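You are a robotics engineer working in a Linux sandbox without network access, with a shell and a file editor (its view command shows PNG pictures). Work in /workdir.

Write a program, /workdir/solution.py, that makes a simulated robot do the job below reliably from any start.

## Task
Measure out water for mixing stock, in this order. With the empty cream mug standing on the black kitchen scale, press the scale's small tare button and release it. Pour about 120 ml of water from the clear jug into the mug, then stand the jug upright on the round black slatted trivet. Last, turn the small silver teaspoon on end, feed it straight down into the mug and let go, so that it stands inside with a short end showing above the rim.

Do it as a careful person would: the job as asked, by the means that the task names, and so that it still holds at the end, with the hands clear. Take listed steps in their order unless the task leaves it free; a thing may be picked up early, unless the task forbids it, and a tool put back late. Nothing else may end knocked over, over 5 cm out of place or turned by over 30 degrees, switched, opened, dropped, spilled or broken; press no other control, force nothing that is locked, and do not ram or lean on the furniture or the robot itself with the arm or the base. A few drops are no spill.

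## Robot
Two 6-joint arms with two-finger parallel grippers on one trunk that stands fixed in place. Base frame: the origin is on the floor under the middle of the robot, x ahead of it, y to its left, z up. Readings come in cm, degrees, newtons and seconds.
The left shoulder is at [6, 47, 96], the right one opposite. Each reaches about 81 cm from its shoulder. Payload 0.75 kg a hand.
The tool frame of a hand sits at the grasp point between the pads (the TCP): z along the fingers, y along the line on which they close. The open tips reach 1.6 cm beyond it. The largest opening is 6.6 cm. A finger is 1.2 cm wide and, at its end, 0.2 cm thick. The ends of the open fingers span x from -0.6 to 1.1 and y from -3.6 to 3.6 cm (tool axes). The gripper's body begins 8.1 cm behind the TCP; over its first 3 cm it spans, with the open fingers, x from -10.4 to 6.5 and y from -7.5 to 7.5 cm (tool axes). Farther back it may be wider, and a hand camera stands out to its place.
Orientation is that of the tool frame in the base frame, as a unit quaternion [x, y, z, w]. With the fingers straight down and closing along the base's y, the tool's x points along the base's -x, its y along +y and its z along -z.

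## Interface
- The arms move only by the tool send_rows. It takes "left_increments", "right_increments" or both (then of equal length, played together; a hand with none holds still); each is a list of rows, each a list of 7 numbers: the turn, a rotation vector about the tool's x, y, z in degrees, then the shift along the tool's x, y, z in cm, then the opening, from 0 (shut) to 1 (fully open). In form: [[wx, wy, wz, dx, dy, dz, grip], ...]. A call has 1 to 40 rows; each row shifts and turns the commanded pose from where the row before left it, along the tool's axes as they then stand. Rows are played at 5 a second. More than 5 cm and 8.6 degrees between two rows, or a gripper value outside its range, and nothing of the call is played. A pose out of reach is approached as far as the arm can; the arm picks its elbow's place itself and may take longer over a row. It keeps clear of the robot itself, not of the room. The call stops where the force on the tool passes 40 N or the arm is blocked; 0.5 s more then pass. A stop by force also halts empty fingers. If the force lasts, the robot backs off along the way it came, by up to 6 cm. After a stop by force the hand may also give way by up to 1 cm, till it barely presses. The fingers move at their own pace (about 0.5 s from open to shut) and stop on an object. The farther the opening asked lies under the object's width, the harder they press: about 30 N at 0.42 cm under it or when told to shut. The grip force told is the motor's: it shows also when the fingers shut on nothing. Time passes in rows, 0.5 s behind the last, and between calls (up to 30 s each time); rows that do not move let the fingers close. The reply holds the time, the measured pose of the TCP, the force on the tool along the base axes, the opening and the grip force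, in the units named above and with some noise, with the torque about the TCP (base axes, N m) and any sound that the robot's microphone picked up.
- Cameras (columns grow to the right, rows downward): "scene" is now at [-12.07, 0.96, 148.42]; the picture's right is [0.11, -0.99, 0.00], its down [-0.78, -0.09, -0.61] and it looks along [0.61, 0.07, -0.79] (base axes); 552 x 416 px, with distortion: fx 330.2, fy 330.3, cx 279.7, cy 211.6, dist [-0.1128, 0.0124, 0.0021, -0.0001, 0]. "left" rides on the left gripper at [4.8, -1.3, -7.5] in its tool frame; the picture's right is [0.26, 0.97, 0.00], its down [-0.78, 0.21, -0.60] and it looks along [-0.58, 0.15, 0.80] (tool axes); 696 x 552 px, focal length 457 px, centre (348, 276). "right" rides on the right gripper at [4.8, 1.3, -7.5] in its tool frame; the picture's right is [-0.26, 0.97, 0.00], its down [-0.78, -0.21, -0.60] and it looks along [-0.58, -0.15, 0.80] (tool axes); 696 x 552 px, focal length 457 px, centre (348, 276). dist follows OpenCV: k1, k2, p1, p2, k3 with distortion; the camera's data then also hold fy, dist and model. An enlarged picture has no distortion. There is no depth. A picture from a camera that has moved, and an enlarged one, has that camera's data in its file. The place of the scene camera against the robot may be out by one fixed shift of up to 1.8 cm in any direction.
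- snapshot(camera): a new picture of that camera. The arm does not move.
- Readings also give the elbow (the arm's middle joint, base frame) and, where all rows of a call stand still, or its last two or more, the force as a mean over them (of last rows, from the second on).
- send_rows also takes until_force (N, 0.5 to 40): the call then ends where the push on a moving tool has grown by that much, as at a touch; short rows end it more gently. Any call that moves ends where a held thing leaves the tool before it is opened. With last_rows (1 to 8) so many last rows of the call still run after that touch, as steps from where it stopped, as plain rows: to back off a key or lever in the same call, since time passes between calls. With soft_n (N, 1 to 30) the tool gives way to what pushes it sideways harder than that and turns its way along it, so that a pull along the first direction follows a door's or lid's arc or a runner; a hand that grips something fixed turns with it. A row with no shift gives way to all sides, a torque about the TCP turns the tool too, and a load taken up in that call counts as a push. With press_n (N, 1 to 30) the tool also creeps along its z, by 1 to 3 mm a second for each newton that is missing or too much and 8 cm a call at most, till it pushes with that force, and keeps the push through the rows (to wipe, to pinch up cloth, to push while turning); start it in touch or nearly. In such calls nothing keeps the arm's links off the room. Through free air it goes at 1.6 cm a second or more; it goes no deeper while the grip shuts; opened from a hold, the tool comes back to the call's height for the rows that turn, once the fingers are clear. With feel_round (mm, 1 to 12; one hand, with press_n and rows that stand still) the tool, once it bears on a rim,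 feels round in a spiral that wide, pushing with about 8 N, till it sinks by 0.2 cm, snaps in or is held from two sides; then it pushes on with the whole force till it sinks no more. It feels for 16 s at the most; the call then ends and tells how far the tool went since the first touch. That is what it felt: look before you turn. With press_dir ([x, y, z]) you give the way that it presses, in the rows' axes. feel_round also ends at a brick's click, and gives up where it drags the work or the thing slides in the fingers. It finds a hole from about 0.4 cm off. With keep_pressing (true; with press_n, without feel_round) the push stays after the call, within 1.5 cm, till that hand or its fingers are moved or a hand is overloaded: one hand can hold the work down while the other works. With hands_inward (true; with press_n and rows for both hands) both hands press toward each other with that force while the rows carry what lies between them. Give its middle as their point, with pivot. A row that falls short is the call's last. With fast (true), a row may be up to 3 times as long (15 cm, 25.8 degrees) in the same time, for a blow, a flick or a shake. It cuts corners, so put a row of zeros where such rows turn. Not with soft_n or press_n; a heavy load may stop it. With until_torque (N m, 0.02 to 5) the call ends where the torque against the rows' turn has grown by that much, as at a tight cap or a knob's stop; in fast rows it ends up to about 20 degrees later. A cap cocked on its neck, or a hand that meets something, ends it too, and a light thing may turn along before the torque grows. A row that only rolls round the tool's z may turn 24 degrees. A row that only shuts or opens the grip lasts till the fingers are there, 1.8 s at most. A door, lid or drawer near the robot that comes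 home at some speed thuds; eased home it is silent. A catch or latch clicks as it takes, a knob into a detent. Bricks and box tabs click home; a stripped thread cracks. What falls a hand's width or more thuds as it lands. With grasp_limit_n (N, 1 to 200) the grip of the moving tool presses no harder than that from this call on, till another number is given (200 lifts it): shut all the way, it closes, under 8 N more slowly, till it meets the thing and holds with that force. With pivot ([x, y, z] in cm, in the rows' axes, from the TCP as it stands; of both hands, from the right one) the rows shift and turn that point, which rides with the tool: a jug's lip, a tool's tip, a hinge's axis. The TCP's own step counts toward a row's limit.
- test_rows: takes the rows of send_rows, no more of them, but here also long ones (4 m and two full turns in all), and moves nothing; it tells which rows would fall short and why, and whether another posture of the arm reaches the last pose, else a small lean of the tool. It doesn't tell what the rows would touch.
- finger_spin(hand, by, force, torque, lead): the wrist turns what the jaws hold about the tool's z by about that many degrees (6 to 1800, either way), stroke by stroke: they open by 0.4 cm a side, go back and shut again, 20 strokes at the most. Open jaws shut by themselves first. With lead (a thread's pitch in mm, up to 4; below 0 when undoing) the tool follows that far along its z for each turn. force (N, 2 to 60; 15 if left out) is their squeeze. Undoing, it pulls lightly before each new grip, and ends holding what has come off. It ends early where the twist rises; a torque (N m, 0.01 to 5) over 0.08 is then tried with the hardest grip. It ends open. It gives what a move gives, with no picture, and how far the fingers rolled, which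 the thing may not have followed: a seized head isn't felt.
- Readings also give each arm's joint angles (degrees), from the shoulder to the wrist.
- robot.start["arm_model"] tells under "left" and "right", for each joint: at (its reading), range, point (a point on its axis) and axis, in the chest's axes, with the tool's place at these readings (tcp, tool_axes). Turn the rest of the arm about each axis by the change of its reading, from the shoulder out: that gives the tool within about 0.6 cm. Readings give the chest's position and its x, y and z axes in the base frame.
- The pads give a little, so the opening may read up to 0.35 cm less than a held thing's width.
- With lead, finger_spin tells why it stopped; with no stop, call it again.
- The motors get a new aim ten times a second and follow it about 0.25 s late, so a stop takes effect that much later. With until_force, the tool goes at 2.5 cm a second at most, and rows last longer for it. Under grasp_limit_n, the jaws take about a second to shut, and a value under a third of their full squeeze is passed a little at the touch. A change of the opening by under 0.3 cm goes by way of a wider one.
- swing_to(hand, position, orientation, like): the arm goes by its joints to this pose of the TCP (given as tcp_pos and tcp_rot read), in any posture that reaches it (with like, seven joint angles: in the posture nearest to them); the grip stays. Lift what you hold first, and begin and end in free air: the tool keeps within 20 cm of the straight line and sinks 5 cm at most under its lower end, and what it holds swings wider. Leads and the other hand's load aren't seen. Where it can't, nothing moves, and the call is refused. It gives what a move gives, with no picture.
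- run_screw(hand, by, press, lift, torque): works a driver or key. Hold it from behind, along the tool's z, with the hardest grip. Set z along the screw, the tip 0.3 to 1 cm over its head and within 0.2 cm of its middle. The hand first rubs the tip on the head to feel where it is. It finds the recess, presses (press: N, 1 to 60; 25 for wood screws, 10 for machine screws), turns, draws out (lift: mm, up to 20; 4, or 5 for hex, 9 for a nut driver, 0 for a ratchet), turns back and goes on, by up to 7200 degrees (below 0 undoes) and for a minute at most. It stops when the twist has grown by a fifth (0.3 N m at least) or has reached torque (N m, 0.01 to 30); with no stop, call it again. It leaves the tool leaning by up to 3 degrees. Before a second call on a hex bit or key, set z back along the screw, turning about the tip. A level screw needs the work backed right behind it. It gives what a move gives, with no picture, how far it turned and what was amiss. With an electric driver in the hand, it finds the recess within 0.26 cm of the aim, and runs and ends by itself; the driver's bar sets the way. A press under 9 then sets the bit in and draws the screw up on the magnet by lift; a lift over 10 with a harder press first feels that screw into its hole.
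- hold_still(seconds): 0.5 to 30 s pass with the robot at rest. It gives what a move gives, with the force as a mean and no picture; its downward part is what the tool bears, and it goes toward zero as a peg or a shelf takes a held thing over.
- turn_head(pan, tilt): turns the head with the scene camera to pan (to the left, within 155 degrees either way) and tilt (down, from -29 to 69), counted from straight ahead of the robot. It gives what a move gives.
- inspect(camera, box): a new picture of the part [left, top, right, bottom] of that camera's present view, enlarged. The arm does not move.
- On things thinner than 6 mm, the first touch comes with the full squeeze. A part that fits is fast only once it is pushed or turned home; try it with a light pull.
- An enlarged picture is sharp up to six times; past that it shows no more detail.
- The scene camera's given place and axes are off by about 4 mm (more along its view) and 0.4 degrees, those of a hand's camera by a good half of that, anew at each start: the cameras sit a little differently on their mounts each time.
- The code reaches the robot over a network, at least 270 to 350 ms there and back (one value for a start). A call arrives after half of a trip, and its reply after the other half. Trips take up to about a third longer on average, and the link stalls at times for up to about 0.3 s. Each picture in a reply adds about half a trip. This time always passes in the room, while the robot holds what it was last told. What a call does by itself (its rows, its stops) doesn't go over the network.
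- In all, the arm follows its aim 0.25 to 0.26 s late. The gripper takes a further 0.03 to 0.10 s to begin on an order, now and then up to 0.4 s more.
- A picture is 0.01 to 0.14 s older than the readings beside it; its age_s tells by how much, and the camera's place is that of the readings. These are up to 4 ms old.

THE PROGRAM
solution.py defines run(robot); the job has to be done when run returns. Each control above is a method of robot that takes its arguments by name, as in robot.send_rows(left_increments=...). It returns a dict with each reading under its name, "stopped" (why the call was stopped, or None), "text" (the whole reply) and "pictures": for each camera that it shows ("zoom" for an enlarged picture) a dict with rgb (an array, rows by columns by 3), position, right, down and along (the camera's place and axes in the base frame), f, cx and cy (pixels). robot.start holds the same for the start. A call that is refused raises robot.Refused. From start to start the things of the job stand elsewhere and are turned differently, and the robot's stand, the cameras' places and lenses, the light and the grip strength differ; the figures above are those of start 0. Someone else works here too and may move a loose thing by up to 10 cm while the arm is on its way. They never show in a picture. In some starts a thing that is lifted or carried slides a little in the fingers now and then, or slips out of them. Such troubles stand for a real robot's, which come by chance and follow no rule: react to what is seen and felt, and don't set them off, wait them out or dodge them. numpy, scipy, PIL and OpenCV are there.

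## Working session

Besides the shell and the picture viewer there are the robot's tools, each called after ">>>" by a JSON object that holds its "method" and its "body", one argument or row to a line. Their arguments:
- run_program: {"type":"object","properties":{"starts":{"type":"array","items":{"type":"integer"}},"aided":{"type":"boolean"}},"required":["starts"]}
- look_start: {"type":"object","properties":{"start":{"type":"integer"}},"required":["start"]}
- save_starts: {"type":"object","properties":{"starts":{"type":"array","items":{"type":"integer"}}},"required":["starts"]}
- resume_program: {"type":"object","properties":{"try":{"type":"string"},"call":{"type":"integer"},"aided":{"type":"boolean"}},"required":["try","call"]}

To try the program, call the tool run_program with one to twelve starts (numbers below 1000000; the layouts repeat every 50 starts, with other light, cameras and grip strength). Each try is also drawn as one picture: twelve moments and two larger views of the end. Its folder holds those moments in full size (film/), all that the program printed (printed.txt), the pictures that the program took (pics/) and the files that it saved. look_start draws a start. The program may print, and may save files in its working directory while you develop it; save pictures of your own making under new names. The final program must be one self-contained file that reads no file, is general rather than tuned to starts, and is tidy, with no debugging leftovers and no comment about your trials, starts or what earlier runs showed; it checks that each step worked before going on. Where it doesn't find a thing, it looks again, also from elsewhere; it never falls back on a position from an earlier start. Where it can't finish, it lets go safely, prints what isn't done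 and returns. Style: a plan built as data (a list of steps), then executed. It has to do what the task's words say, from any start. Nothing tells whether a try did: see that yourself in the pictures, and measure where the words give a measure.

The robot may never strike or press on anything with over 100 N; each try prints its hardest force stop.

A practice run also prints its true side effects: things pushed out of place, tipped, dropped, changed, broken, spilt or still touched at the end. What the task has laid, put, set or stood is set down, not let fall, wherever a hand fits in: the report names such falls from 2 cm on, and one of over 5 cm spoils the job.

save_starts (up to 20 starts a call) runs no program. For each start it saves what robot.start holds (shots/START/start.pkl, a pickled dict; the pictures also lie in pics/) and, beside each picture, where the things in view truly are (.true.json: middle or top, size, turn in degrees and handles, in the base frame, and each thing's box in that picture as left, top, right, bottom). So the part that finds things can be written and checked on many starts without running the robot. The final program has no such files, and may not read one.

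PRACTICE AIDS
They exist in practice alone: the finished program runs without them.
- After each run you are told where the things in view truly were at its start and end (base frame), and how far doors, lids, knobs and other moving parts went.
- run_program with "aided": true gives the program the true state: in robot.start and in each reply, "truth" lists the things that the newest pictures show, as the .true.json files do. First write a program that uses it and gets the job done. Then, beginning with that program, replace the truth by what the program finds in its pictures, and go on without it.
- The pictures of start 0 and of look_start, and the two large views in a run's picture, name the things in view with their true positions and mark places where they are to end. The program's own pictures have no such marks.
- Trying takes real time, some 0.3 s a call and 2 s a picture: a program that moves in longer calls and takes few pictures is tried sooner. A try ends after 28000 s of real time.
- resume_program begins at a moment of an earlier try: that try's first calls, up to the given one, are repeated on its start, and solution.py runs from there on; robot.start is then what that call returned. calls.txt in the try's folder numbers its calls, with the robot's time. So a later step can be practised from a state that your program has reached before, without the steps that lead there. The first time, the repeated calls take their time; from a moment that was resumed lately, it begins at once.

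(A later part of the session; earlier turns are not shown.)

```bash
cd /workdir && sed -n 1,460p solution.py
```

```text
"""Tares the scale, pours 120 ml into the mug, stands the jug on the trivet and the teaspoon in the mug.

Things are found by fitting their outlines to edges in the pictures. Frames are 4 x 4 matrices in the base
frame; lengths are in cm and angles in degrees.
"""
import re
from collections import Counter, namedtuple
from functools import cached_property, partial
from itertools import product

import cv2
import numpy as np
from scipy.spatial.transform import Rotation


class Trouble(Exception):
    """A step did not work out."""


# ---------------------------------------------------------------- frames


def shift(x=0.0, y=0.0, z=0.0):
    frame = np.eye(4)
    frame[:3, 3] = x, y, z
    return frame


def turn(vector):
    """The frame turned by a rotation vector given in degrees."""
    frame = np.eye(4)
    frame[:3, :3] = cv2.Rodrigues(np.radians(np.asarray(vector, float)))[0]
    return frame


def turn_x(angle):
    return turn([angle, 0, 0])


def turn_y(angle):
    return turn([0, angle, 0])


def turn_z(angle):
    return turn([0, 0, angle])


def place(frame):
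    return frame[:3, 3]


def carry(frame, points):
    return np.asarray(points, float) @ frame[:3, :3].T + place(frame)


def inverse(frame):
    return np.linalg.inv(frame)


def turn_between(first, second):
    """The rotation vector, in the first frame's axes, that leads to the second."""
    return Rotation.from_matrix(first[:3, :3].T @ second[:3, :3]).as_rotvec(degrees=True)


def distance(first, second):
    return float(np.linalg.norm(place(first) - place(second)))


def heading(frame):
    return float(np.degrees(np.arctan2(frame[1, 0], frame[0, 0])))


def lean(frame):
    return float(np.degrees(np.arccos(np.clip(frame[2, 2], -1, 1))))


def wrap(angle):
    return (angle + 180.0) % 360.0 - 180.0


def unit(vectors):
    return vectors / (np.linalg.norm(vectors, axis=-1, keepdims=True) + 1e-9)


def between(first, second, step, swing):
    """Frames on the straight way to the second, at most step cm and swing degrees apart."""
    vector = turn_between(first, second)
    count = int(np.ceil(max(distance(first, second) / step, np.linalg.norm(vector) / swing, 1)))
    way = place(second) - place(first)
    return [shift(*(way * k / count)) @ first @ turn(vector * k / count) for k in range(1, count + 1)]


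# ---------------------------------------------------------------- pictures

COLOUR_PLANES = np.float32([[0.33, -0.75, 0.9], [0.33, -0.75, -0.9], [0.33, 1.5, 0.0]])


class View:
    """A picture with its camera; hulls are the robot's parts that may hide things in it."""

    def __init__(self, picture, hulls=()):
        self.rgb = np.asarray(picture["rgb"])
        self.size = np.array(self.rgb.shape[1::-1])
        self.eye = np.asarray(picture["position"], float)
        self.axes = np.array([picture["right"], picture["down"], picture["along"]], float)
        self.focal = np.array([picture["f"], picture.get("fy", picture["f"])])
        self.centre = np.array([picture["cx"], picture["cy"]]) - 0.5
        self.dist = picture.get("dist")
        self.hulls = hulls
        self.fields = {}

    def project(self, points):
        local = (np.asarray(points, float) - self.eye) @ self.axes.T
        flat = local[..., :2] / np.maximum(local[..., 2:], 0.5)
        if self.dist is not None:
            square = np.minimum((flat**2).sum(-1, keepdims=True), 2.5)
            flat = flat * (1 + self.dist[0] * square + self.dist[1] * square**2)
        return flat * self.focal + self.centre

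    def pixels_per_cm(self, point):
        return self.focal[0] / max((np.asarray(point) - self.eye) @ self.axes[2], 1.0)

    @staticmethod
    def sample(image, pixels):
        grid = np.clip(pixels, -1e4, 1e4).astype(np.float32)
        return cv2.remap(image, grid[..., 0], grid[..., 1], cv2.INTER_LINEAR)

    def flattened(self, frame, length, width, cell):
        """The frame's xy plane as seen from above: rows run along its x and columns along its y."""
        rows, columns = np.meshgrid(np.arange(cell - length, length, 2 * cell) / 2,
                                    np.arange(cell - width, width, 2 * cell) / 2, indexing="ij")
        points = carry(frame, np.dstack([rows, columns, 0 * rows]))
        return self.sample(self.rgb, self.project(points)).astype(np.float32), points

    @cached_property
    def open_part(self):
        """1 where the picture is neither its border nor covered by the robot."""
        mask = np.zeros(self.rgb.shape[:2], np.uint8)
        mask[3:-3, 3:-3] = 1
        for hull in self.hulls:
            ahead = hull[(hull - self.eye) @ self.axes[2] > 1.0]
            if len(ahead) > 3:
                corners = cv2.convexHull(np.clip(self.project(ahead), -1e4, 1e4).astype(np.int32))
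                cv2.fillConvexPoly(mask, corners, 0)
        return cv2.erode(mask, np.ones((9, 9), np.uint8)).astype(np.float32)

    @cached_property
    def edges(self):
        """Thin edges as doubled-angle vectors; faint and strong edges come out nearly equally long."""
        planes = cv2.GaussianBlur(self.rgb.astype(np.float32), (0, 0), 1.0) @ COLOUR_PLANES
        across = cv2.Sobel(planes, cv2.CV_32F, 1, 0, scale=0.125)
        down = cv2.Sobel(planes, cv2.CV_32F, 0, 1, scale=0.125)
        doubled = np.dstack([(across**2 - down**2).sum(2), 2 * (across * down).sum(2)])
        power = np.hypot(doubled[..., 0], doubled[..., 1])
        angle = np.arctan2(doubled[..., 1], doubled[..., 0]) / 2
        grid = np.dstack(np.meshgrid(np.arange(self.size[0]), np.arange(self.size[1])))
        normal = np.dstack([np.cos(angle), np.sin(angle)])
        crest = (power >= self.sample(power, grid + normal)) & (power > self.sample(power, grid - normal))
        floor = 4 * np.median(power) + 0.5
        return (doubled * (crest * self.open_part / (power + floor))[..., None]).astype(np.float32)

    def agreement(self, pixels, normals, blur):
        """About 1 where an edge with that normal lies within blur pixels, 0 or less where none does."""
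        if blur not in self.fields:
            self.fields[blur] = cv2.GaussianBlur(self.edges, (0, 0), blur) * np.float32(2.5 * blur)
        field = self.sample(self.fields[blur], pixels)
        cosine, sine = normals[..., 0], normals[..., 1]
        along = field[..., 0] * (cosine**2 - sine**2) + field[..., 1] * 2 * cosine * sine
        askew = field[..., 1] * (cosine**2 - sine**2) - field[..., 0] * 2 * cosine * sine
        return np.clip(along - 0.7 * np.abs(askew), -0.15, 1.0)

    def trace(self, points, tangents):
        """Pixels and picture normals of points on curves."""
        pixels = self.project(points)
        along = unit(self.project(points + 0.05 * tangents) - pixels)
        return pixels, along[..., ::-1] * [1, -1]


def scan(view, outline, frames, blur, thin=1):
    """How well an outline, as it looks in the first frame, matches the picture in each of the frames."""
    points, tangents = (part[::thin] for part in outline(carry(inverse(frames[0]), view.eye)))
    scores = []
    for first in range(0, len(frames), 2000):
        turns, places = frames[first:first + 2000, :3, :3], frames[first:first + 2000, None, :3, 3]
        pixels, normals = view.trace(points @ turns.swapaxes(1, 2) + places, tangents @ turns.swapaxes(1, 2))
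        seen = view.sample(view.open_part, pixels).sum(1)
        scores.append(view.agreement(pixels, normals, blur).sum(1) / np.maximum(seen, 0.4 * len(points)))
    return np.concatenate(scores)


def displaced(frame, pivot, changes):
    """The frame after each change: a turn about the pivot in degrees, then a shift, in base axes."""
    changes = np.atleast_2d(changes)
    moves = np.tile(np.eye(4), (len(changes), 1, 1))
    moves[:, :3, :3] = Rotation.from_rotvec(changes[:, :3], degrees=True).as_matrix()
    moves[:, :3, 3] = pivot - moves[:, :3, :3] @ pivot + changes[:, 3:]
    return moves @ frame


def refine(view, outline, guess, pivot, spread, change, reach):
    """Pulls the outline onto the nearest edges, held to the guess by its spread; gives the change."""
    for window in np.geomspace(max(reach, 1.5), 1.5, 9):
        frame = displaced(guess, pivot, change)[0]
        points, tangents = outline(carry(inverse(frame), view.eye))
        points = carry(frame, points)
        pixels, normals = view.trace(points, tangents @ frame[:3, :3].T)
        steps = np.arange(-int(2.5 * window) - 1, int(2.5 * window) + 2)
        match = view.agreement(pixels[:, None] + steps[:, None] * normals[:, None], normals[:, None], 0.8)
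        votes = np.maximum(match, 0)**2 * np.exp(-0.5 * (steps / window)**2)
        total = votes.sum(1) + 1e-6
        offsets = votes @ steps / total
        scatter = votes @ steps**2 / total - offsets**2
        weights = total / (total + 0.5) / (scatter + 0.3 * window**2 + 0.3 * offsets**2) / 6
        nudges = displaced(np.eye(4), pivot + change[3:], np.diag(0.01 * spread))
        slopes = np.array([((view.project(carry(nudge, points)) - pixels) * normals).sum(1) * 100
                           for nudge in nudges])
        held = change / np.maximum(spread, 1e-9)
        change = change + spread * np.linalg.solve((slopes * weights) @ slopes.T + np.eye(6),
                                                   (slopes * weights) @ offsets - held)
    return change


def locate(view, outline, guess, spread, pivot=None):
    """The best fitting frame near the guess and its match; spread holds three angles and three lengths."""
    spread = np.asarray(spread, float)
    pivot = place(guess) if pivot is None else pivot
    random, seeds, fits = np.random.default_rng(0), np.zeros((1, 6)), []
    blur = float(np.clip(0.4 * view.pixels_per_cm(place(guess)), 4, 12))
    for width in (1.2, 0.45, 0.2):
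        scaled = random.choice(seeds, 3000) + width * random.normal(size=(3000, 6)) * (spread > 0)
        scores = scan(view, outline, displaced(guess, pivot, scaled * spread), round(blur), thin=2)
        seeds = scaled[np.argsort(0.003 * (scaled**2).sum(1) - scores)[:80]]
        for seed in seeds[:4]:
            change = refine(view, outline, guess, pivot, spread, seed * spread, 1.5 * blur)
            frames = displaced(guess, pivot, change)
            match = scan(view, outline, frames, 1.5)[0]
            fits.append((match - 0.003 * ((change / np.maximum(spread, 1e-9))**2).sum(), frames[0], match))
        blur /= 1.5
    return max(fits, key=lambda fit: fit[0])[1:]


# ---------------------------------------------------------------- shapes of the things
# An outline takes the eye's place in the thing's own frame and gives points and tangents of its edges.

TABLE = 85.0
JUG_RIM, JUG_FOOT, JUG_HEIGHT, JUG_SPOUT = 6.0, 5.0, 14.5, 1.15
JUG_LIP = np.array([-JUG_RIM - JUG_SPOUT, 0, JUG_HEIGHT])
JUG_HANDLE = np.array([[6.2, 13.45, 0.5, 1.0], [7.0, 13.45, 0.5, 1.0], [7.8, 13.45, 0.5, 1.0],
                       [8.6, 13.3, 0.52, 1.05], [9.3, 12.8, 0.55, 1.1], [9.65, 12.0, 0.55, 1.1],
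                       [9.7, 11.0, 0.55, 1.1], [9.55, 8.0, 0.55, 1.1], [9.4, 5.0, 0.5, 1.0],
                       [9.3, 3.0, 0.45, 0.85]])
MUG_RADIUS, MUG_BORE, MUG_HEIGHT, MUG_FLOOR = 3.9, 3.45, 9.5, 0.7
MUG_HANDLE = np.array([[4.2, 7.8, 0.45, 0.65], [5.2, 8.2, 0.45, 0.65], [6.0, 7.9, 0.45, 0.65],
                       [6.8, 7.1, 0.45, 0.65], [7.15, 5.8, 0.45, 0.65], [6.95, 4.5, 0.45, 0.65],
                       [6.3, 3.3, 0.45, 0.65], [5.3, 2.3, 0.45, 0.65], [4.2, 1.8, 0.45, 0.65]])
SCALE_HEIGHT, SCALE_LENGTH, SCALE_WIDTH = 1.8, 22.0, 17.0
MUG_ON_SCALE = shift(1.8, 0, SCALE_HEIGHT)
DISPLAY = shift(-8.6, 0, SCALE_HEIGHT + 0.05)
DISPLAY_HEIGHT, DISPLAY_WIDTH = 2.4, 6.0
BUTTON = shift(-8.6, -5.5, SCALE_HEIGHT + 0.3)
BUTTON_RADIUS = 0.85
TRIVET_RADIUS, TRIVET_HEIGHT = 9.0, 1.8
SPOON_TIP = np.array([7.0, 0, 1.1])
SPOON_BOWL, SPOON_BOWL_SIZE = np.array([4.7, 0, 1.15]), np.array([2.25, 1.45, 1.0])
SPOON_SHAPE = np.array([[-7.0, 0.1, 0.2], [-6.8, 0.38, 0.2], [-6.2, 0.46, 0.2], [-5.0, 0.44, 0.27],
                        [-3.0, 0.36, 0.55], [-1.0, 0.28, 0.9], [1.0, 0.21, 1.2], [2.35, 0.2, 1.3],
                        [2.6, 0.55, 1.25], [3.0, 1.0, 1.2], [3.6, 1.33, 1.18], [4.4, 1.45, 1.15],
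                        [5.3, 1.33, 1.12], [6.2, 0.98, 1.1], [6.8, 0.5, 1.1], [7.0, 0.1, 1.1]])
SPOON_UNDERSIDE = np.array([[-7, 0], [-5, 0.1], [-3, 0.35], [-1, 0.7], [1, 1.0], [3, 0.6], [4.7, 0], [6.2, 0.4]])
SPOON_BALANCE, SPOON_GRAMS = 1.2, 24
FULL_TURN = np.arange(0, 361, 5.0)


def curve(points, spacing):
    """Evenly spaced rows along a chain of rows whose first three columns are a place, with its tangents."""
    points = np.asarray(points, float)
    run = np.concatenate([[0], np.cumsum(np.linalg.norm(np.diff(points[:, :3], axis=0), axis=1))])
    stops = np.linspace(0, run[-1], max(int(run[-1] / spacing), 1) + 1)
    even = np.column_stack([np.interp(stops, run, column) for column in points.T])
    return (even[1:] + even[:-1]) / 2, unit(np.diff(even[:, :3], axis=0))


def ring(radius, height, angles):
    angles = np.radians(angles)
    return np.column_stack([radius * np.cos(angles), radius * np.sin(angles), height + 0 * angles])


def joined(*curves):
    return tuple(np.vstack(parts) for parts in zip(*curves))


def cone_edges(eye, foot, top, height, spacing):
    """The two flanks and the near side of the foot of an upright cone."""
    facing = np.degrees(np.arctan2(eye[1], eye[0]))
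    half = np.degrees(np.arccos(np.clip((foot + (top - foot) * eye[2] / height) / np.hypot(*eye[:2]), -0.9, 0.98)))
    flanks = [curve(np.vstack([ring(foot, 0.3, [angle]), ring(top, height, [angle])]), spacing)
              for angle in (facing - half, facing + half)]
    return joined(*flanks, curve(ring(foot, 0.25, facing + np.linspace(-half, half, 24)), spacing))


def jug_body_outline(eye):
    return joined(curve(ring(JUG_RIM - 0.05, JUG_HEIGHT, FULL_TURN), 0.6),
                  cone_edges(eye, JUG_FOOT, JUG_RIM - 0.05, JUG_HEIGHT - 0.7, 0.6))


def handle_edges(eye, handle):
    """Both edges of a handle; each row of it holds a reach, a height, half the thickness and half the width."""
    out, up, thick, wide = handle.T
    spine, tangents = curve(np.column_stack([out, 0 * out, up, thick, wide]), 0.4)
    across = np.cross(tangents, [0, 1, 0]) * spine[:, 3:4]
    sideways = np.array([0, 1, 0]) * spine[:, 4:5]
    outward = np.cross(tangents, eye - spine[:, :3])
    share = unit(np.column_stack([(across * outward).sum(1), (sideways * outward).sum(1)]))
    bulge = across * share[:, :1] + sideways * share[:, 1:]
    return joined((spine[:, :3] + bulge, tangents), (spine[:, :3] - bulge, tangents))


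def jug_outline(eye):
    radius = JUG_RIM + JUG_SPOUT * np.exp(-((FULL_TURN - 180) / 19)**2)
    return joined(curve(ring(radius, JUG_HEIGHT - 0.05, FULL_TURN), 0.5),
                  cone_edges(eye, JUG_FOOT, JUG_RIM - 0.05, JUG_HEIGHT - 0.7, 0.5), handle_edges(eye, JUG_HANDLE))


def mug_outline(eye):
    return joined(curve(ring(MUG_RADIUS - 0.05, MUG_HEIGHT - 0.1, FULL_TURN), 0.5),
                  curve(ring(MUG_BORE, MUG_HEIGHT - 0.1, FULL_TURN), 0.5),
                  cone_edges(eye, MUG_RADIUS - 0.1, MUG_RADIUS, MUG_HEIGHT - 0.3, 0.5))


def mug_handle_outline(eye):
    return handle_edges(eye, MUG_HANDLE)


def trivet_outline(eye):
    return joined(curve(ring(TRIVET_RADIUS - 0.05, TRIVET_HEIGHT - 0.3, FULL_TURN), 0.6))


def rectangle(frame, length, width, corner, spacing):
    x, y = length / 2, width / 2
    sides = [[(-x, corner - y, 0), (-x, y - corner, 0)], [(x, corner - y, 0), (x, y - corner, 0)],
             [(corner - x, -y, 0), (x - corner, -y, 0)], [(corner - x, y, 0), (x - corner, y, 0)]]
    return joined(*[curve(carry(frame, side), spacing) for side in sides])


def ground(points):
    """The height of the scale or the worktop under points, all in the scale's frame."""
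    return SCALE_HEIGHT * (np.abs(points[..., :2]) < [SCALE_LENGTH / 2, SCALE_WIDTH / 2]).all(-1)


def display_outline(eye):
    return rectangle(DISPLAY, DISPLAY_HEIGHT, DISPLAY_WIDTH, 0.1, 0.25)


def scale_outline(eye):
    return joined(display_outline(eye), rectangle(shift(z=SCALE_HEIGHT - 0.3), SCALE_LENGTH, SCALE_WIDTH, 2.0, 0.7))


def button_outline(eye):
    letter = [[(0.36, -0.36, 0), (0.36, 0.36, 0)], *[[(0.2, y, 0), (-0.4, y, 0)] for y in (0.09, -0.09)]]
    return joined(curve(carry(BUTTON, ring(BUTTON_RADIUS, 0, FULL_TURN)), 0.15),
                  *[curve(carry(BUTTON, stroke), 0.08) for stroke in letter])


def panel_outline(eye):
    return joined(scale_outline(eye), button_outline(eye))


def scale_and_mug_outline(eye):
    points, tangents = mug_outline(carry(inverse(MUG_ON_SCALE), eye))
    return joined(scale_outline(eye), (carry(MUG_ON_SCALE, points), tangents))


def rolled(angle):
    """The spoon's frame after a roll about its length; half a turn leaves it resting on its face."""
    end = SPOON_SHAPE[0] * [1, 0, 1]
    return shift(*end) @ turn(angle * unit(np.array([1, 0, 0.055]))) @ shift(*-end)


def face_up(spoon):
    return spoon if lean(spoon) < 90 else spoon @ rolled(180)


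def spoon_outline(eye):
    """Both sides of handle and bowl, and the bowl's belly where it shows beyond the rim."""
    towards = unit((eye - SPOON_BOWL) / SPOON_BOWL_SIZE)
    across = unit(np.cross(towards, [0, 0, 1]))
    below = np.cross(towards, across)
    belly = ring(1, 0, np.arange(10, 171, 10.0))[:, :2] @ [across, below] * SPOON_BOWL_SIZE + SPOON_BOWL
    return joined(curve(SPOON_SHAPE, 0.3), curve(SPOON_SHAPE * [1, -1, 1], 0.3), curve(belly, 0.4))


# ---------------------------------------------------------------- arms

SHOULDERS = {"left": np.array([6.0, 47.0, 96.0]), "right": np.array([6.0, -47.0, 96.0])}
JOINT_SIGNS = {"left": np.array([-1, 1, 1, -1, 1, -1]), "right": np.ones(6)}
JOINT_LOW = np.array([-175.0, -104.0, 2.0, -175.0, 0.0, -175.0])
JOINT_HIGH = np.array([175.0, 70.0, 178.0, 175.0, 126.0, 175.0])
UPPER_ARM, FOREARM, HAND, ELBOW_OFFSET = 30.59, 30.0, 20.0, 11.25
FULL_OPENING = 6.6
FINGERTIP = 1.6
FINGERS_DOWN = turn_y(180)
TRAVEL_HEIGHT = TABLE + 18.5


def arm_frames(side, joints):
    """The frames of elbow and tool at these joint angles."""
    base, shoulder, elbow, roll, pitch, spin = joints
    upper = shift(*SHOULDERS[side]) @ turn_z(base) @ turn_y(shoulder + ELBOW_OFFSET) @ shift(z=UPPER_ARM)
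    lower = upper @ turn_y(elbow - ELBOW_OFFSET)
    return lower, lower @ shift(z=FOREARM) @ turn_z(roll) @ turn_y(pitch) @ turn_z(spin) @ shift(z=HAND)


def joints_for(side, tool, near=None):
    """Joint angles for a tool frame, counted on from those near; the elbow is stretched if it is too far."""
    wrist = carry(tool, [0, 0, -HAND]) - SHOULDERS[side]
    span = np.clip(np.linalg.norm(wrist), 1.0, UPPER_ARM + FOREARM)
    base = np.degrees(np.arctan2(wrist[1], wrist[0]))
    slope = np.degrees(np.arctan2(np.hypot(wrist[0], wrist[1]), wrist[2]))
    upper = slope - np.degrees(np.arccos(min(1, (UPPER_ARM**2 + span**2 - FOREARM**2) / (2 * UPPER_ARM * span))))
    lower = slope + np.degrees(np.arccos(min(1, (FOREARM**2 + span**2 - UPPER_ARM**2) / (2 * FOREARM * span))))
    rest = (turn_z(base) @ turn_y(lower)).T[:3, :3] @ tool[:3, :3]
    wrist_angles = np.degrees([np.arctan2(rest[1, 2], rest[0, 2]), np.arccos(np.clip(rest[2, 2], -1, 1)),
                               np.arctan2(rest[2, 1], -rest[2, 0])])
    joints = np.array([base, upper - ELBOW_OFFSET, lower - upper + ELBOW_OFFSET, *wrist_angles])
    return joints if near is None else near + wrap(joints - near)


def joint_room(side, way, joints=None):
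    """The least room, in degrees, to a joint's limit, a straight wrist or a stretched elbow on a way."""
    room = np.inf
    for tool in way:
        joints = joints_for(side, tool, joints)
        room = min(room, (joints - JOINT_LOW).min(), (JOINT_HIGH - joints).min(),
                   joints[4] - 8, (joints[2] - ELBOW_OFFSET - 8) / 2)
    return float(room)


def box(xs, ys, zs):
    return np.array([(x, y, z) for x in xs for y in ys for z in zs], float)


def finger_hulls(opening):
    """The corners of both fingers, in tool axes."""
    finger = np.vstack([box((-0.6, 0.8), (0, 0.2), (FINGERTIP,)), box((-3.0, 2.6), (0.3, 2.9), (-5.2,))])
    return [(finger + [0, opening / 2, 0]) * [1, side, 1] for side in (1, -1)]


def hand_hulls(opening):
    """The corners of the fingers, their rail, the two cameras and the wrist, in tool axes."""
    return finger_hulls(opening) + [box((-3.0, 3.0), (-7.5, 7.5), (-8.1, -11.0)),
                                    box((-3.0, 2.6), (-2.9 - opening / 2, 2.9 + opening / 2), (-5.2, -8.1)),
                                    box((3.0, 6.5), (-2.0, 2.0), (-7.0, -10.5)),
                                    box((-10.4, -3.0), (-2.2, 2.2), (-9.0, -13.0)),
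                                    box((-3.5, 3.5), (-3.0, 3.0), (-11.0, -23.0))]


def hand_points(opening):
    """Corners of the gripper and points halfway between them, in tool axes."""
    return np.vstack([np.unique(((hull[:, None] + hull) / 2).reshape(-1, 3), axis=0) for hull in hand_hulls(opening)])
```

```bash
cd /workdir && sed -n 460,900p solution.py
```

```text
def lift_needed(points, obstacles, gap):
    """How far points must rise to keep a gap from upright cylinders, each (middle, radius, top)."""
    lift = -np.inf
    for middle, radius, top in obstacles:
        beside = np.maximum(np.linalg.norm(points[:, :2] - middle[:2], axis=1) - radius, 0)
        near = beside < gap
        lift = (top + np.sqrt(gap**2 - beside[near]**2) - points[near, 2]).max(initial=lift)
    return float(lift)


def clearance(points, obstacles):
    """The least distance from points to the obstacles."""
    return min(np.hypot(np.maximum(np.linalg.norm(points[:, :2] - middle[:2], axis=1) - radius, 0),
                        np.maximum(points[:, 2] - top, 0)).min() for middle, radius, top in obstacles)


def level(top):
    """An obstacle that fills the room up to that height."""
    return np.zeros(3), np.inf, top


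def hopping(way, points, obstacles, gap):
    """The way, raised smoothly wherever points that ride on it would come too near an obstacle."""
    lifts = np.array([max(lift_needed(carry(frame, points), obstacles, gap), 0) for frame in way])
    index = np.arange(len(way))
    lifts = (lifts - 1.2 * np.abs(index[:, None] - index)).max(1)
    return [shift(z=lift) @ frame for lift, frame in zip(lifts, way)]


class Arm:
    """One arm. Moves are counted from the measured pose, so the arm's lag never makes it overshoot."""

    def __init__(self, cell, side):
        self.cell, self.side = cell, side
        self.opening = self.width

    def reading(self, name):
        return self.cell.readings[f"{self.side}_{name}"]

    @property
    def tool(self):
        frame = shift(*self.reading("tcp_pos"))
        frame[:3, :3] = Rotation.from_quat(self.reading("tcp_rot")).as_matrix()
        return frame

    @property
    def joints(self):
        return np.delete(self.reading("joint angles"), 2) * JOINT_SIGNS[self.side]

    @property
    def width(self):
        return self.reading("width")

    def hulls(self):
        elbow, tool = arm_frames(self.side, self.joints)[0], self.tool
        limb = box((-3.5, 3.5), (-3.5, 3.5), (-3.5, 3.5))
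        ends = [SHOULDERS[self.side], place(elbow), carry(tool, [0, 0, -HAND])]
        links = [np.vstack([limb + first, limb + second]) for first, second in zip(ends, ends[1:])]
        return [carry(tool, hull) for hull in hand_hulls(self.width)] + links

    def play(self, way, **options):
        """Sends one row for each frame of the way; tells why the robot stopped, or None."""
        rows, last = [], self.tool
        grip = float(np.clip(self.opening / FULL_OPENING, 0, 1))
        for frame in way:
            rows.append([*map(float, turn_between(last, frame)), *map(float, place(inverse(last) @ frame)), grip])
            last = frame
        for first in range(0, len(rows), 40):
            rows_now = {f"{self.side}_increments": rows[first:first + 40]}
            stopped = self.cell.call("send_rows", **rows_now, **options)["stopped"]
            if stopped:
                return stopped
        return None

    def route(self, goals, step, swing):
        way = [self.tool]
        for goal in goals:
            way += between(way[-1], goal, step, swing)
        return way[1:]

    def move(self, *goals, step=2.5, swing=6.0):
        """Goes straight through the goals in free air."""
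        stopped = self.play(self.route(goals, step, swing))
        if stopped or distance(self.tool, goals[-1]) > 5:
            raise Trouble(f"the {self.side} arm did not get there: {stopped or 'out of reach'}")

    def settle(self, goal, within=0.2, tries=3, step=1.0, swing=3.0):
        """Goes to the goal and makes up for what the soft joints fall short by."""
        for _ in range(tries):
            if distance(self.tool, goal) < within and np.linalg.norm(turn_between(self.tool, goal)) < 4 * within:
                return
            self.move(goal, step=step, swing=swing)

    def travel(self, goal, load=None, obstacles=(level(TRAVEL_HEIGHT),), gap=1.0):
        """Goes to the goal joint by joint, above the obstacles, and then straight down to it."""
        points = hand_points(FULL_OPENING) if load is None else np.vstack([hand_points(self.width), load])
        start, end = (self.joints, joints_for(self.side, goal))
        count = int(np.abs(end - start).max() / 7) + 1
        way = [arm_frames(self.side, start + (end - start) * k / count)[1] for k in range(count + 1)]
        self.move(*hopping(way, points, obstacles, gap), goal, step=3.0, swing=8.0)

    def touch_down(self, newtons):
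        """Creeps straight down, by 2 cm or so, till the fingers bear on something with that force."""
        stopped = self.play([self.tool] * 20, press_n=newtons, press_dir=(-self.tool[2, :3]).tolist())
        if stopped:
            raise Trouble(f"the {self.side} arm was stopped: {stopped}")

    def stand_by(self):
        """Backs off along the fingers and a little upwards, and goes to wait beside the scene."""
        rest = shift(28, np.sign(SHOULDERS[self.side][1]) * 45, 117) @ FINGERS_DOWN
        try:
            if lift_needed(carry(self.tool, hand_points(self.width)), [level(TRAVEL_HEIGHT)], 1.0) > 0:
                self.move(shift(z=2.5) @ self.tool @ shift(z=-9), step=1.5)
            if distance(self.tool, rest) > 4:
                self.travel(rest)
        except Trouble:
            if place(self.tool)[2] < TRAVEL_HEIGHT:
                raise
            self.unfold(rest)

    def unfold(self, goal):
        """Has the robot find its own way to the goal, for an arm that is stuck above the things."""
        like = np.insert(joints_for(self.side, goal) * JOINT_SIGNS[self.side], 2, 0)
        self.cell.call("swing_to", hand=self.side, position=place(goal).tolist(),
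                       orientation=Rotation.from_matrix(goal[:3, :3]).as_quat().tolist(), like=like.tolist())

    def grip(self, opening, newtons=200):
        """Opens or shuts the fingers; a stop by force halts them, so they are then told once more."""
        self.opening = opening
        if self.play([self.tool] * 3, grasp_limit_n=newtons):
            self.play([self.tool] * 3)


# ---------------------------------------------------------------- the robot and its cameras

HEAD_POSES = [(0, 52), (14, 47), (-14, 57)]


class Cell:
    """The robot with its newest readings, its arms and its cameras."""

    def __init__(self, robot):
        self.robot, self.readings = robot, robot.start
        self.left, self.right = Arm(self, "left"), Arm(self, "right")
        self.eye_too_high = 0.0
        self.wide = None

    def call(self, name, **arguments):
        try:
            reply = getattr(self.robot, name)(**arguments)
        except self.robot.Refused as refusal:
            raise Trouble(f"{name} was refused: {refusal}") from refusal
        if "left_tcp_pos" in reply:
            self.readings = reply
        return reply

    def scene_view(self, picture):
        view = View(picture, self.left.hulls() + self.right.hulls())
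        view.eye = view.eye - [0, 0, self.eye_too_high]
        return view

    def overview(self, pan, tilt):
        self.call("turn_head", pan=pan, tilt=tilt)
        self.wide = self.scene_view(self.call("snapshot", camera="scene")["pictures"]["scene"])

    def zoom(self, point, radius):
        """An enlarged picture from the scene camera of what lies within the radius of the point."""
        reach = min(radius * self.wide.pixels_per_cm(point), self.wide.size[1] / 2 - 2) * np.array([4 / 3, 1])
        middle = np.clip(self.wide.project(point), reach, self.wide.size - reach)
        corners = [int(value) for value in (*(middle - reach), *(middle + reach))]
        return self.scene_view(self.call("inspect", camera="scene", box=corners)["pictures"]["zoom"])

    def hand_view(self, arm):
        picture = self.call("snapshot", camera=arm.side)["pictures"][arm.side]
        return View(picture, [carry(arm.tool, hull) for hull in finger_hulls(arm.width)])


# ---------------------------------------------------------------- finding the things

SPOON_AREA = np.array([38.0, 24.0, TABLE + 0.8])
GLYPH_WIDTH = 27
GLYPHS = {
    "0": "158851 495584 781077 870078 870069 870078 781077 495495 168961",
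    "1": "047700 688800 517800 007800 007810 007810 007810 337833 788888",
    "2": "168861 695596 550088 000396 003882 038720 387100 795444 888888",
    "3": "168861 685586 440087 002485 007861 002387 440068 784488 278872",
    "4": "001771 005881 028681 065581 371581 752582 888888 111582 000471",
    "5": "578884 683332 671100 686761 785685 110178 320078 783585 278861",
    "6": "048861 396586 781021 874651 886696 881079 781069 495387 168972",
    "7": "788888 455488 000393 001870 004930 018700 039500 059300 058200",
    "8": "268861 683485 871186 484583 288871 771286 860078 782387 279972",
    "9": "167750 684584 870187 870178 685588 167678 121187 684594 278850",
    "g": "278667 693398 870078 870078 781188 398788 033278 483386 158851",
}


def read_glyph(ink):
    if ink.shape[0] < 12:
        return "-"
    cells = cv2.resize(ink, (6, 9), interpolation=cv2.INTER_AREA).ravel()
    likeness, name = max((np.corrcoef(cells, [int(c) for c in shades.replace(" ", "")])[0, 1], name)
                         for name, shades in GLYPHS.items())
    return name if likeness > 0.8 else "?"


def read_display(view, scale):
    """The grams that the scale shows, or None where the display is hidden or unreadable."""
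    grey = view.flattened(scale @ DISPLAY @ turn_z(180), DISPLAY_HEIGHT - 0.2, DISPLAY_WIDTH - 0.3, 0.04)[0].mean(2)
    paper = cv2.morphologyEx(grey, cv2.MORPH_CLOSE, np.ones((21, 21))) + 1
    if paper.min() < 0.5 * np.median(paper):
        return None
    ink = 1 - grey / paper
    ink = np.clip(ink / np.percentile(ink, 97), 0, 1)
    blobs = cv2.connectedComponentsWithStats((ink > 0.5).astype(np.uint8))[2][1:]
    words = [ink[y:y + h, x:x + w] for x, y, w, h, area in sorted(map(tuple, blobs)) if area > 40]
    text = "".join(read_glyph(glyph) for word in words
                   for glyph in np.array_split(word, max(round(word.shape[1] / GLYPH_WIDTH), 1), axis=1))
    return int(text[:-1]) if re.fullmatch(r"-?\d+g", text) else None


def peaks(scores, spots, count=5):
    """The indices of the highest scores whose spots lie well apart."""
    found = []
    for _ in range(count):
        found.append(int(np.argmax(scores)))
        scores = np.where(np.linalg.norm(spots - spots[found[-1]], axis=1) < 5, -np.inf, scores)
    return found


def frames_at(spots, yaws, pitches=0):
    frames = np.tile(np.eye(4), (len(spots), 1, 1))
    frames[:, :3, :3] = Rotation.from_euler("ZY", np.column_stack([yaws, pitches + 0 * yaws]), degrees=True).as_matrix()
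    frames[:, :3, 3] = spots
    return frames


def best_frames(view, outline, frames, blur):
    """Those of the frames in which an outline matches best."""
    return frames[peaks(scan(view, outline, frames, blur, thin=2), frames[:, :3, 3])]


def outline_guesses(view, outline, yaws=None):
    """Places on the worktop where an outline matches; without yaws the thing is round."""
    spots = np.array(list(product(np.arange(16.0, 80), np.arange(-50.0, 40), [TABLE])))
    spots = spots[np.argsort(np.linalg.norm(spots - spots.mean(0), axis=1))]
    if yaws is None:
        towards = spots - view.eye
        return best_frames(view, outline, frames_at(spots, np.degrees(np.arctan2(towards[:, 1], towards[:, 0]))), 2)
    return best_frames(view, outline, frames_at(np.repeat(spots, len(yaws), axis=0), np.tile(yaws, len(spots))), 2)


def fallen_spoon_guesses(view, scale):
    """Where the spoon's outline matches, as it would come to rest on the scale, beside it or across its edge."""
    grid = box(np.arange(-15, 16, 0.5), np.arange(-11, 18, 0.5), np.arange(0, 360, 6))
    spots, yaws, (along, under) = grid * [1, 1, 0], grid[:, 2], SPOON_UNDERSIDE.T
    props = ground(spots[:, None] + along[:, None] * ring(1, 0, yaws)[:, None]) - under
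    slopes = np.linspace(-0.3, 0.3, 13)
    heights = np.array([(props + slope * (along - SPOON_BALANCE)).max(1) for slope in slopes])
    slope = slopes[heights.argmin(0)]
    spots[:, 2] = heights.min(0) + slope * SPOON_BALANCE
    return best_frames(view, spoon_outline, scale @ frames_at(spots, yaws, np.degrees(np.arctan(slope))), 3)


def spoon_guesses(view, grain=0.25):
    """Places where something of the spoon's shape stands out from bare worktop around it."""
    picture, points = view.flattened(shift(*SPOON_AREA), 56, 80, grain)
    ground = cv2.medianBlur(picture.astype(np.uint8), 29).astype(np.float32)
    odd = np.minimum(4 * np.linalg.norm(picture - ground, axis=2) / (np.linalg.norm(ground, axis=2) + 60), 1)
    grey = picture.mean(2)
    bare = (1 - odd) * np.clip(3.5 * grey / (np.percentile(grey, 75) + 1) - 1.5, 0, 1)
    rows, columns = np.mgrid[-9:9.01:grain, -9:9.01:grain]
    yaws, scores = np.arange(0, 360, 7.5), []
    for yaw in np.radians(yaws):
        along, aside = rows * np.cos(yaw) + columns * np.sin(yaw), columns * np.cos(yaw) - rows * np.sin(yaw)
        gap = np.abs(aside) - np.interp(along, *SPOON_SHAPE.T[:2]) + np.maximum(np.abs(along) - SPOON_TIP[0], 0)
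        parts = [(odd, (gap < 0.15) & (along < 2)), (odd, (gap < 0.15) & (along >= 2)), (bare, abs(gap - 1.6) < 0.6)]
        handle, bowl, around = (cv2.filter2D(image, -1, part / part.sum()) for image, part in parts)
        scores.append((handle * bowl * around**2).ravel())
    spots, scores = points.reshape(-1, 3), np.array(scores)
    return [shift(*spots[k, :2], TABLE) @ turn_z(yaws[scores[:, k].argmax()]) for k in peaks(scores.max(0), spots, 7)]


def best_turn(view, outline, frame):
    """The frame turned about its axis so that the outline matches best, and that match."""
    turned = [frame @ turn_z(yaw) for yaw in range(0, 360, 3)]
    return max(((frame, scan(view, outline, frame[None], 2)[0]) for frame in turned), key=lambda fit: fit[1])


def fit_jug(view, guess):
    """Fits the round body first and then looks for the side that the handle is on."""
    body = locate(view, jug_body_outline, guess, (0, 0, 0, 1.2, 1.2, 0))[0]
    return locate(view, jug_outline, best_turn(view, jug_outline, body)[0], (0, 0, 2, 0.4, 0.4, 0))


def fit_mug(view, guess):
    """Fits the round body; where the handle is hidden, it stays on the side that the guess has it on."""
    body, match = locate(view, mug_outline, guess, (0, 0, 0, 1.5, 1.5, 0))
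    turned, handle_match = best_turn(view, mug_handle_outline, body)
    return turned if handle_match > 0.45 else body, match


def fit_fallen_spoon(view, guess):
    """Fits the spoon either way up."""
    return max((SPOON.fit(view, guess @ rolled(angle)) for angle in (0, 180)), key=lambda fit: fit[1])


def fitter(outline, *spread):
    return lambda view, guess: locate(view, outline, guess, spread)


Thing = namedtuple("Thing", "name middle radius guesses fit least_match")
SCALE = Thing("scale", 3, 13, lambda cell: outline_guesses(cell.wide, scale_and_mug_outline, [0, -8, 8, -16, 16]),
              fitter(panel_outline, 0, 0, 4, 1.2, 1.2, 1.5), 0.5)
MUG = Thing("mug", 5, 10, None, fit_mug, 0.28)
JUG = Thing("jug", 7, 14, lambda cell: outline_guesses(cell.wide, jug_body_outline), fit_jug, 0.35)
TRIVET = Thing("trivet", 1, 12, lambda cell: outline_guesses(cell.wide, trivet_outline),
               fitter(trivet_outline, 0, 0, 0, 1.5, 1.5, 0), 0.45)
TRIVET_UNDER_JUG = TRIVET._replace(least_match=0.33)
SPOON = Thing("teaspoon", 1, 9, lambda cell: spoon_guesses(cell.zoom(SPOON_AREA, 32)),
              fitter(spoon_outline, 0, 0, 5, 1, 1, 0), 0.48)
FALLEN_SPOON = SPOON._replace(fit=fit_fallen_spoon, least_match=0.42)


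def confirm(cell, thing, *guesses):
    """The thing's frame, if an enlarged picture shows it near one of the guesses; the best match counts."""
    fits = [thing.fit(cell.zoom(place(guess) + [0, 0, thing.middle], thing.radius), guess) for guess in guesses]
    frame, match = max(fits, key=lambda fit: fit[1])
    return frame if match > thing.least_match else None


def find(cell, thing, likely=None):
    """Looks at the likely place first, then all over the worktop and with the head turned other ways."""
    def guesses():
        if likely is not None:
            yield likely
        for pose in HEAD_POSES:
            cell.overview(*pose)
            yield from thing.guesses(cell)

    for guess in guesses():
        frame = confirm(cell, thing, guess)
        if frame is not None:
            return frame
    raise Trouble(f"the {thing.name} was not found")


def find_lost_spoon(cell, scale, likely):
    """The spoon's frame, or None. All guesses are compared, as the scale's edges look a little like a spoon."""
    for pose in HEAD_POSES:
        cell.overview(*pose)
        fallen = fallen_spoon_guesses(cell.zoom(place(scale), 20), scale)
        flat = [guess for guess in SPOON.guesses(cell) if not ground(carry(inverse(scale) @ guess, SPOON_SHAPE)).any()]
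        spoon = confirm(cell, FALLEN_SPOON, likely, *fallen, *flat)
        if spoon is not None:
            return spoon
    return None


def sight(cell, arm, outline, guess, point, doubt):
    """A thing's frame as the hand's camera sees it, which makes up for the error in the hand's readings.

    That error is taken as a shift and a turn about a point, which is given in the thing's frame.
    """
    spread = doubt * np.array([3.3, 3.3, 3.8, 1.1, 1.1, 0.85])
    frame, match = locate(cell.hand_view(arm), outline, guess, spread, carry(guess, point))
    if match < 0.38:
        raise Trouble("the hand's camera does not show the thing where it was")
    return frame


# ---------------------------------------------------------------- the job

WATER = 120
POURING_GAP = 2.1
JUG_BAR, JUG_CORNER = np.array([9.65, 0, 10.0]), np.array([8.7, 0, 12.8])
JUG_GRIP = shift(*JUG_BAR) @ turn_z(93) @ turn_y(-72) @ FINGERS_DOWN @ shift(z=1.2)
JUG_SQUEEZE = 18  # newtons; a light squeeze does not jerk the water if the handle shifts in the fingers
JUG_SKIN = np.vstack([curve([JUG_LIP, (-6.2, 0, 12.5), (-5.8, 0, 11), (-JUG_FOOT, 0, 0)], 0.5)[0],
                      *[ring(JUG_FOOT + height / JUG_HEIGHT, height, FULL_TURN[::3]) for height in range(0, 15, 2)]])
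SPOON_END, SPOON_MIDDLE, SPOON_NECK = -5.1, -2.0, 1.0
SPOON_AXIS = np.array([SPOON_TIP[0], 0, 0.7])
EMPTY = 0.08


def rating(side, way, obstacles, opening):
    """How comfortable a way of the tool is, begun from above: the less of joint room and clearance, up to a limit."""
    points = hand_points(opening)
    above = hopping(way[:1], points, [level(TRAVEL_HEIGHT)], 1.0)
    gap = min(clearance(carry(tool, points), obstacles) for tool in way)
    return min(joint_room(side, way), 3 * joint_room(side, above), 6 * gap, 22)


def facing(frame, yaw):
    """An upright frame at the same place with that heading."""
    return shift(*place(frame)) @ turn_z(yaw)


def around(frame, point, yaw):
    """The frame turned about the vertical through a point."""
    return shift(*point) @ turn_z(yaw) @ shift(*-point) @ frame


def spoon_pinch(along, forward, aside, twist=0):
    """The hand, in the spoon's frame, with its fingertips on either side of that point of the handle."""
    return shift(along) @ turn([aside, forward, 0]) @ turn_z(twist) @ FINGERS_DOWN @ shift(z=-FINGERTIP)


class Job:
    """Where the things are, and the steps that work on them."""

    def __init__(self, robot):
        self.cell = Cell(robot)
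        self.left, self.right = self.cell.left, self.cell.right
        self.scale = self.mug = self.jug = self.trivet = self.spoon = None
        self.jug_in_hand = self.spoon_in_hand = None
        self.poured = None
        self.spoon_let_go = False

    # ------------------------------------------------------------ looking

    def mug_room(self):
        parts = [(0, MUG_RADIUS, MUG_HEIGHT), (5.0, 1.4, 8.6), (6.4, 1.4, 7.9)]
        return [(carry(self.mug, [reach, 0, 0]), radius, place(self.mug)[2] + top) for reach, radius, top in parts]

    def jug_room(self):
        top = place(self.jug)[2] + JUG_HEIGHT
        return [(place(self.jug), JUG_RIM + 1, top), (carry(self.jug, [8, 0, 0]), 2.5, top)]

    def flat_room(self):
        ends = [(carry(self.scale, [x, 0, 0]), 10.0, TABLE + SCALE_HEIGHT) for x in (-4, 4)]
        return [*ends, (place(self.trivet), TRIVET_RADIUS, TABLE + TRIVET_HEIGHT)]

    def room_under_jug(self):
        return [*self.mug_room(), *self.flat_room(), level(TABLE)]

    def find_scale(self):
        """Finds the scale and the mug. The scale's known size tells the scene camera's true height."""
        scale = find(self.cell, SCALE, self.scale)
        error = place(scale)[2] - TABLE
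```

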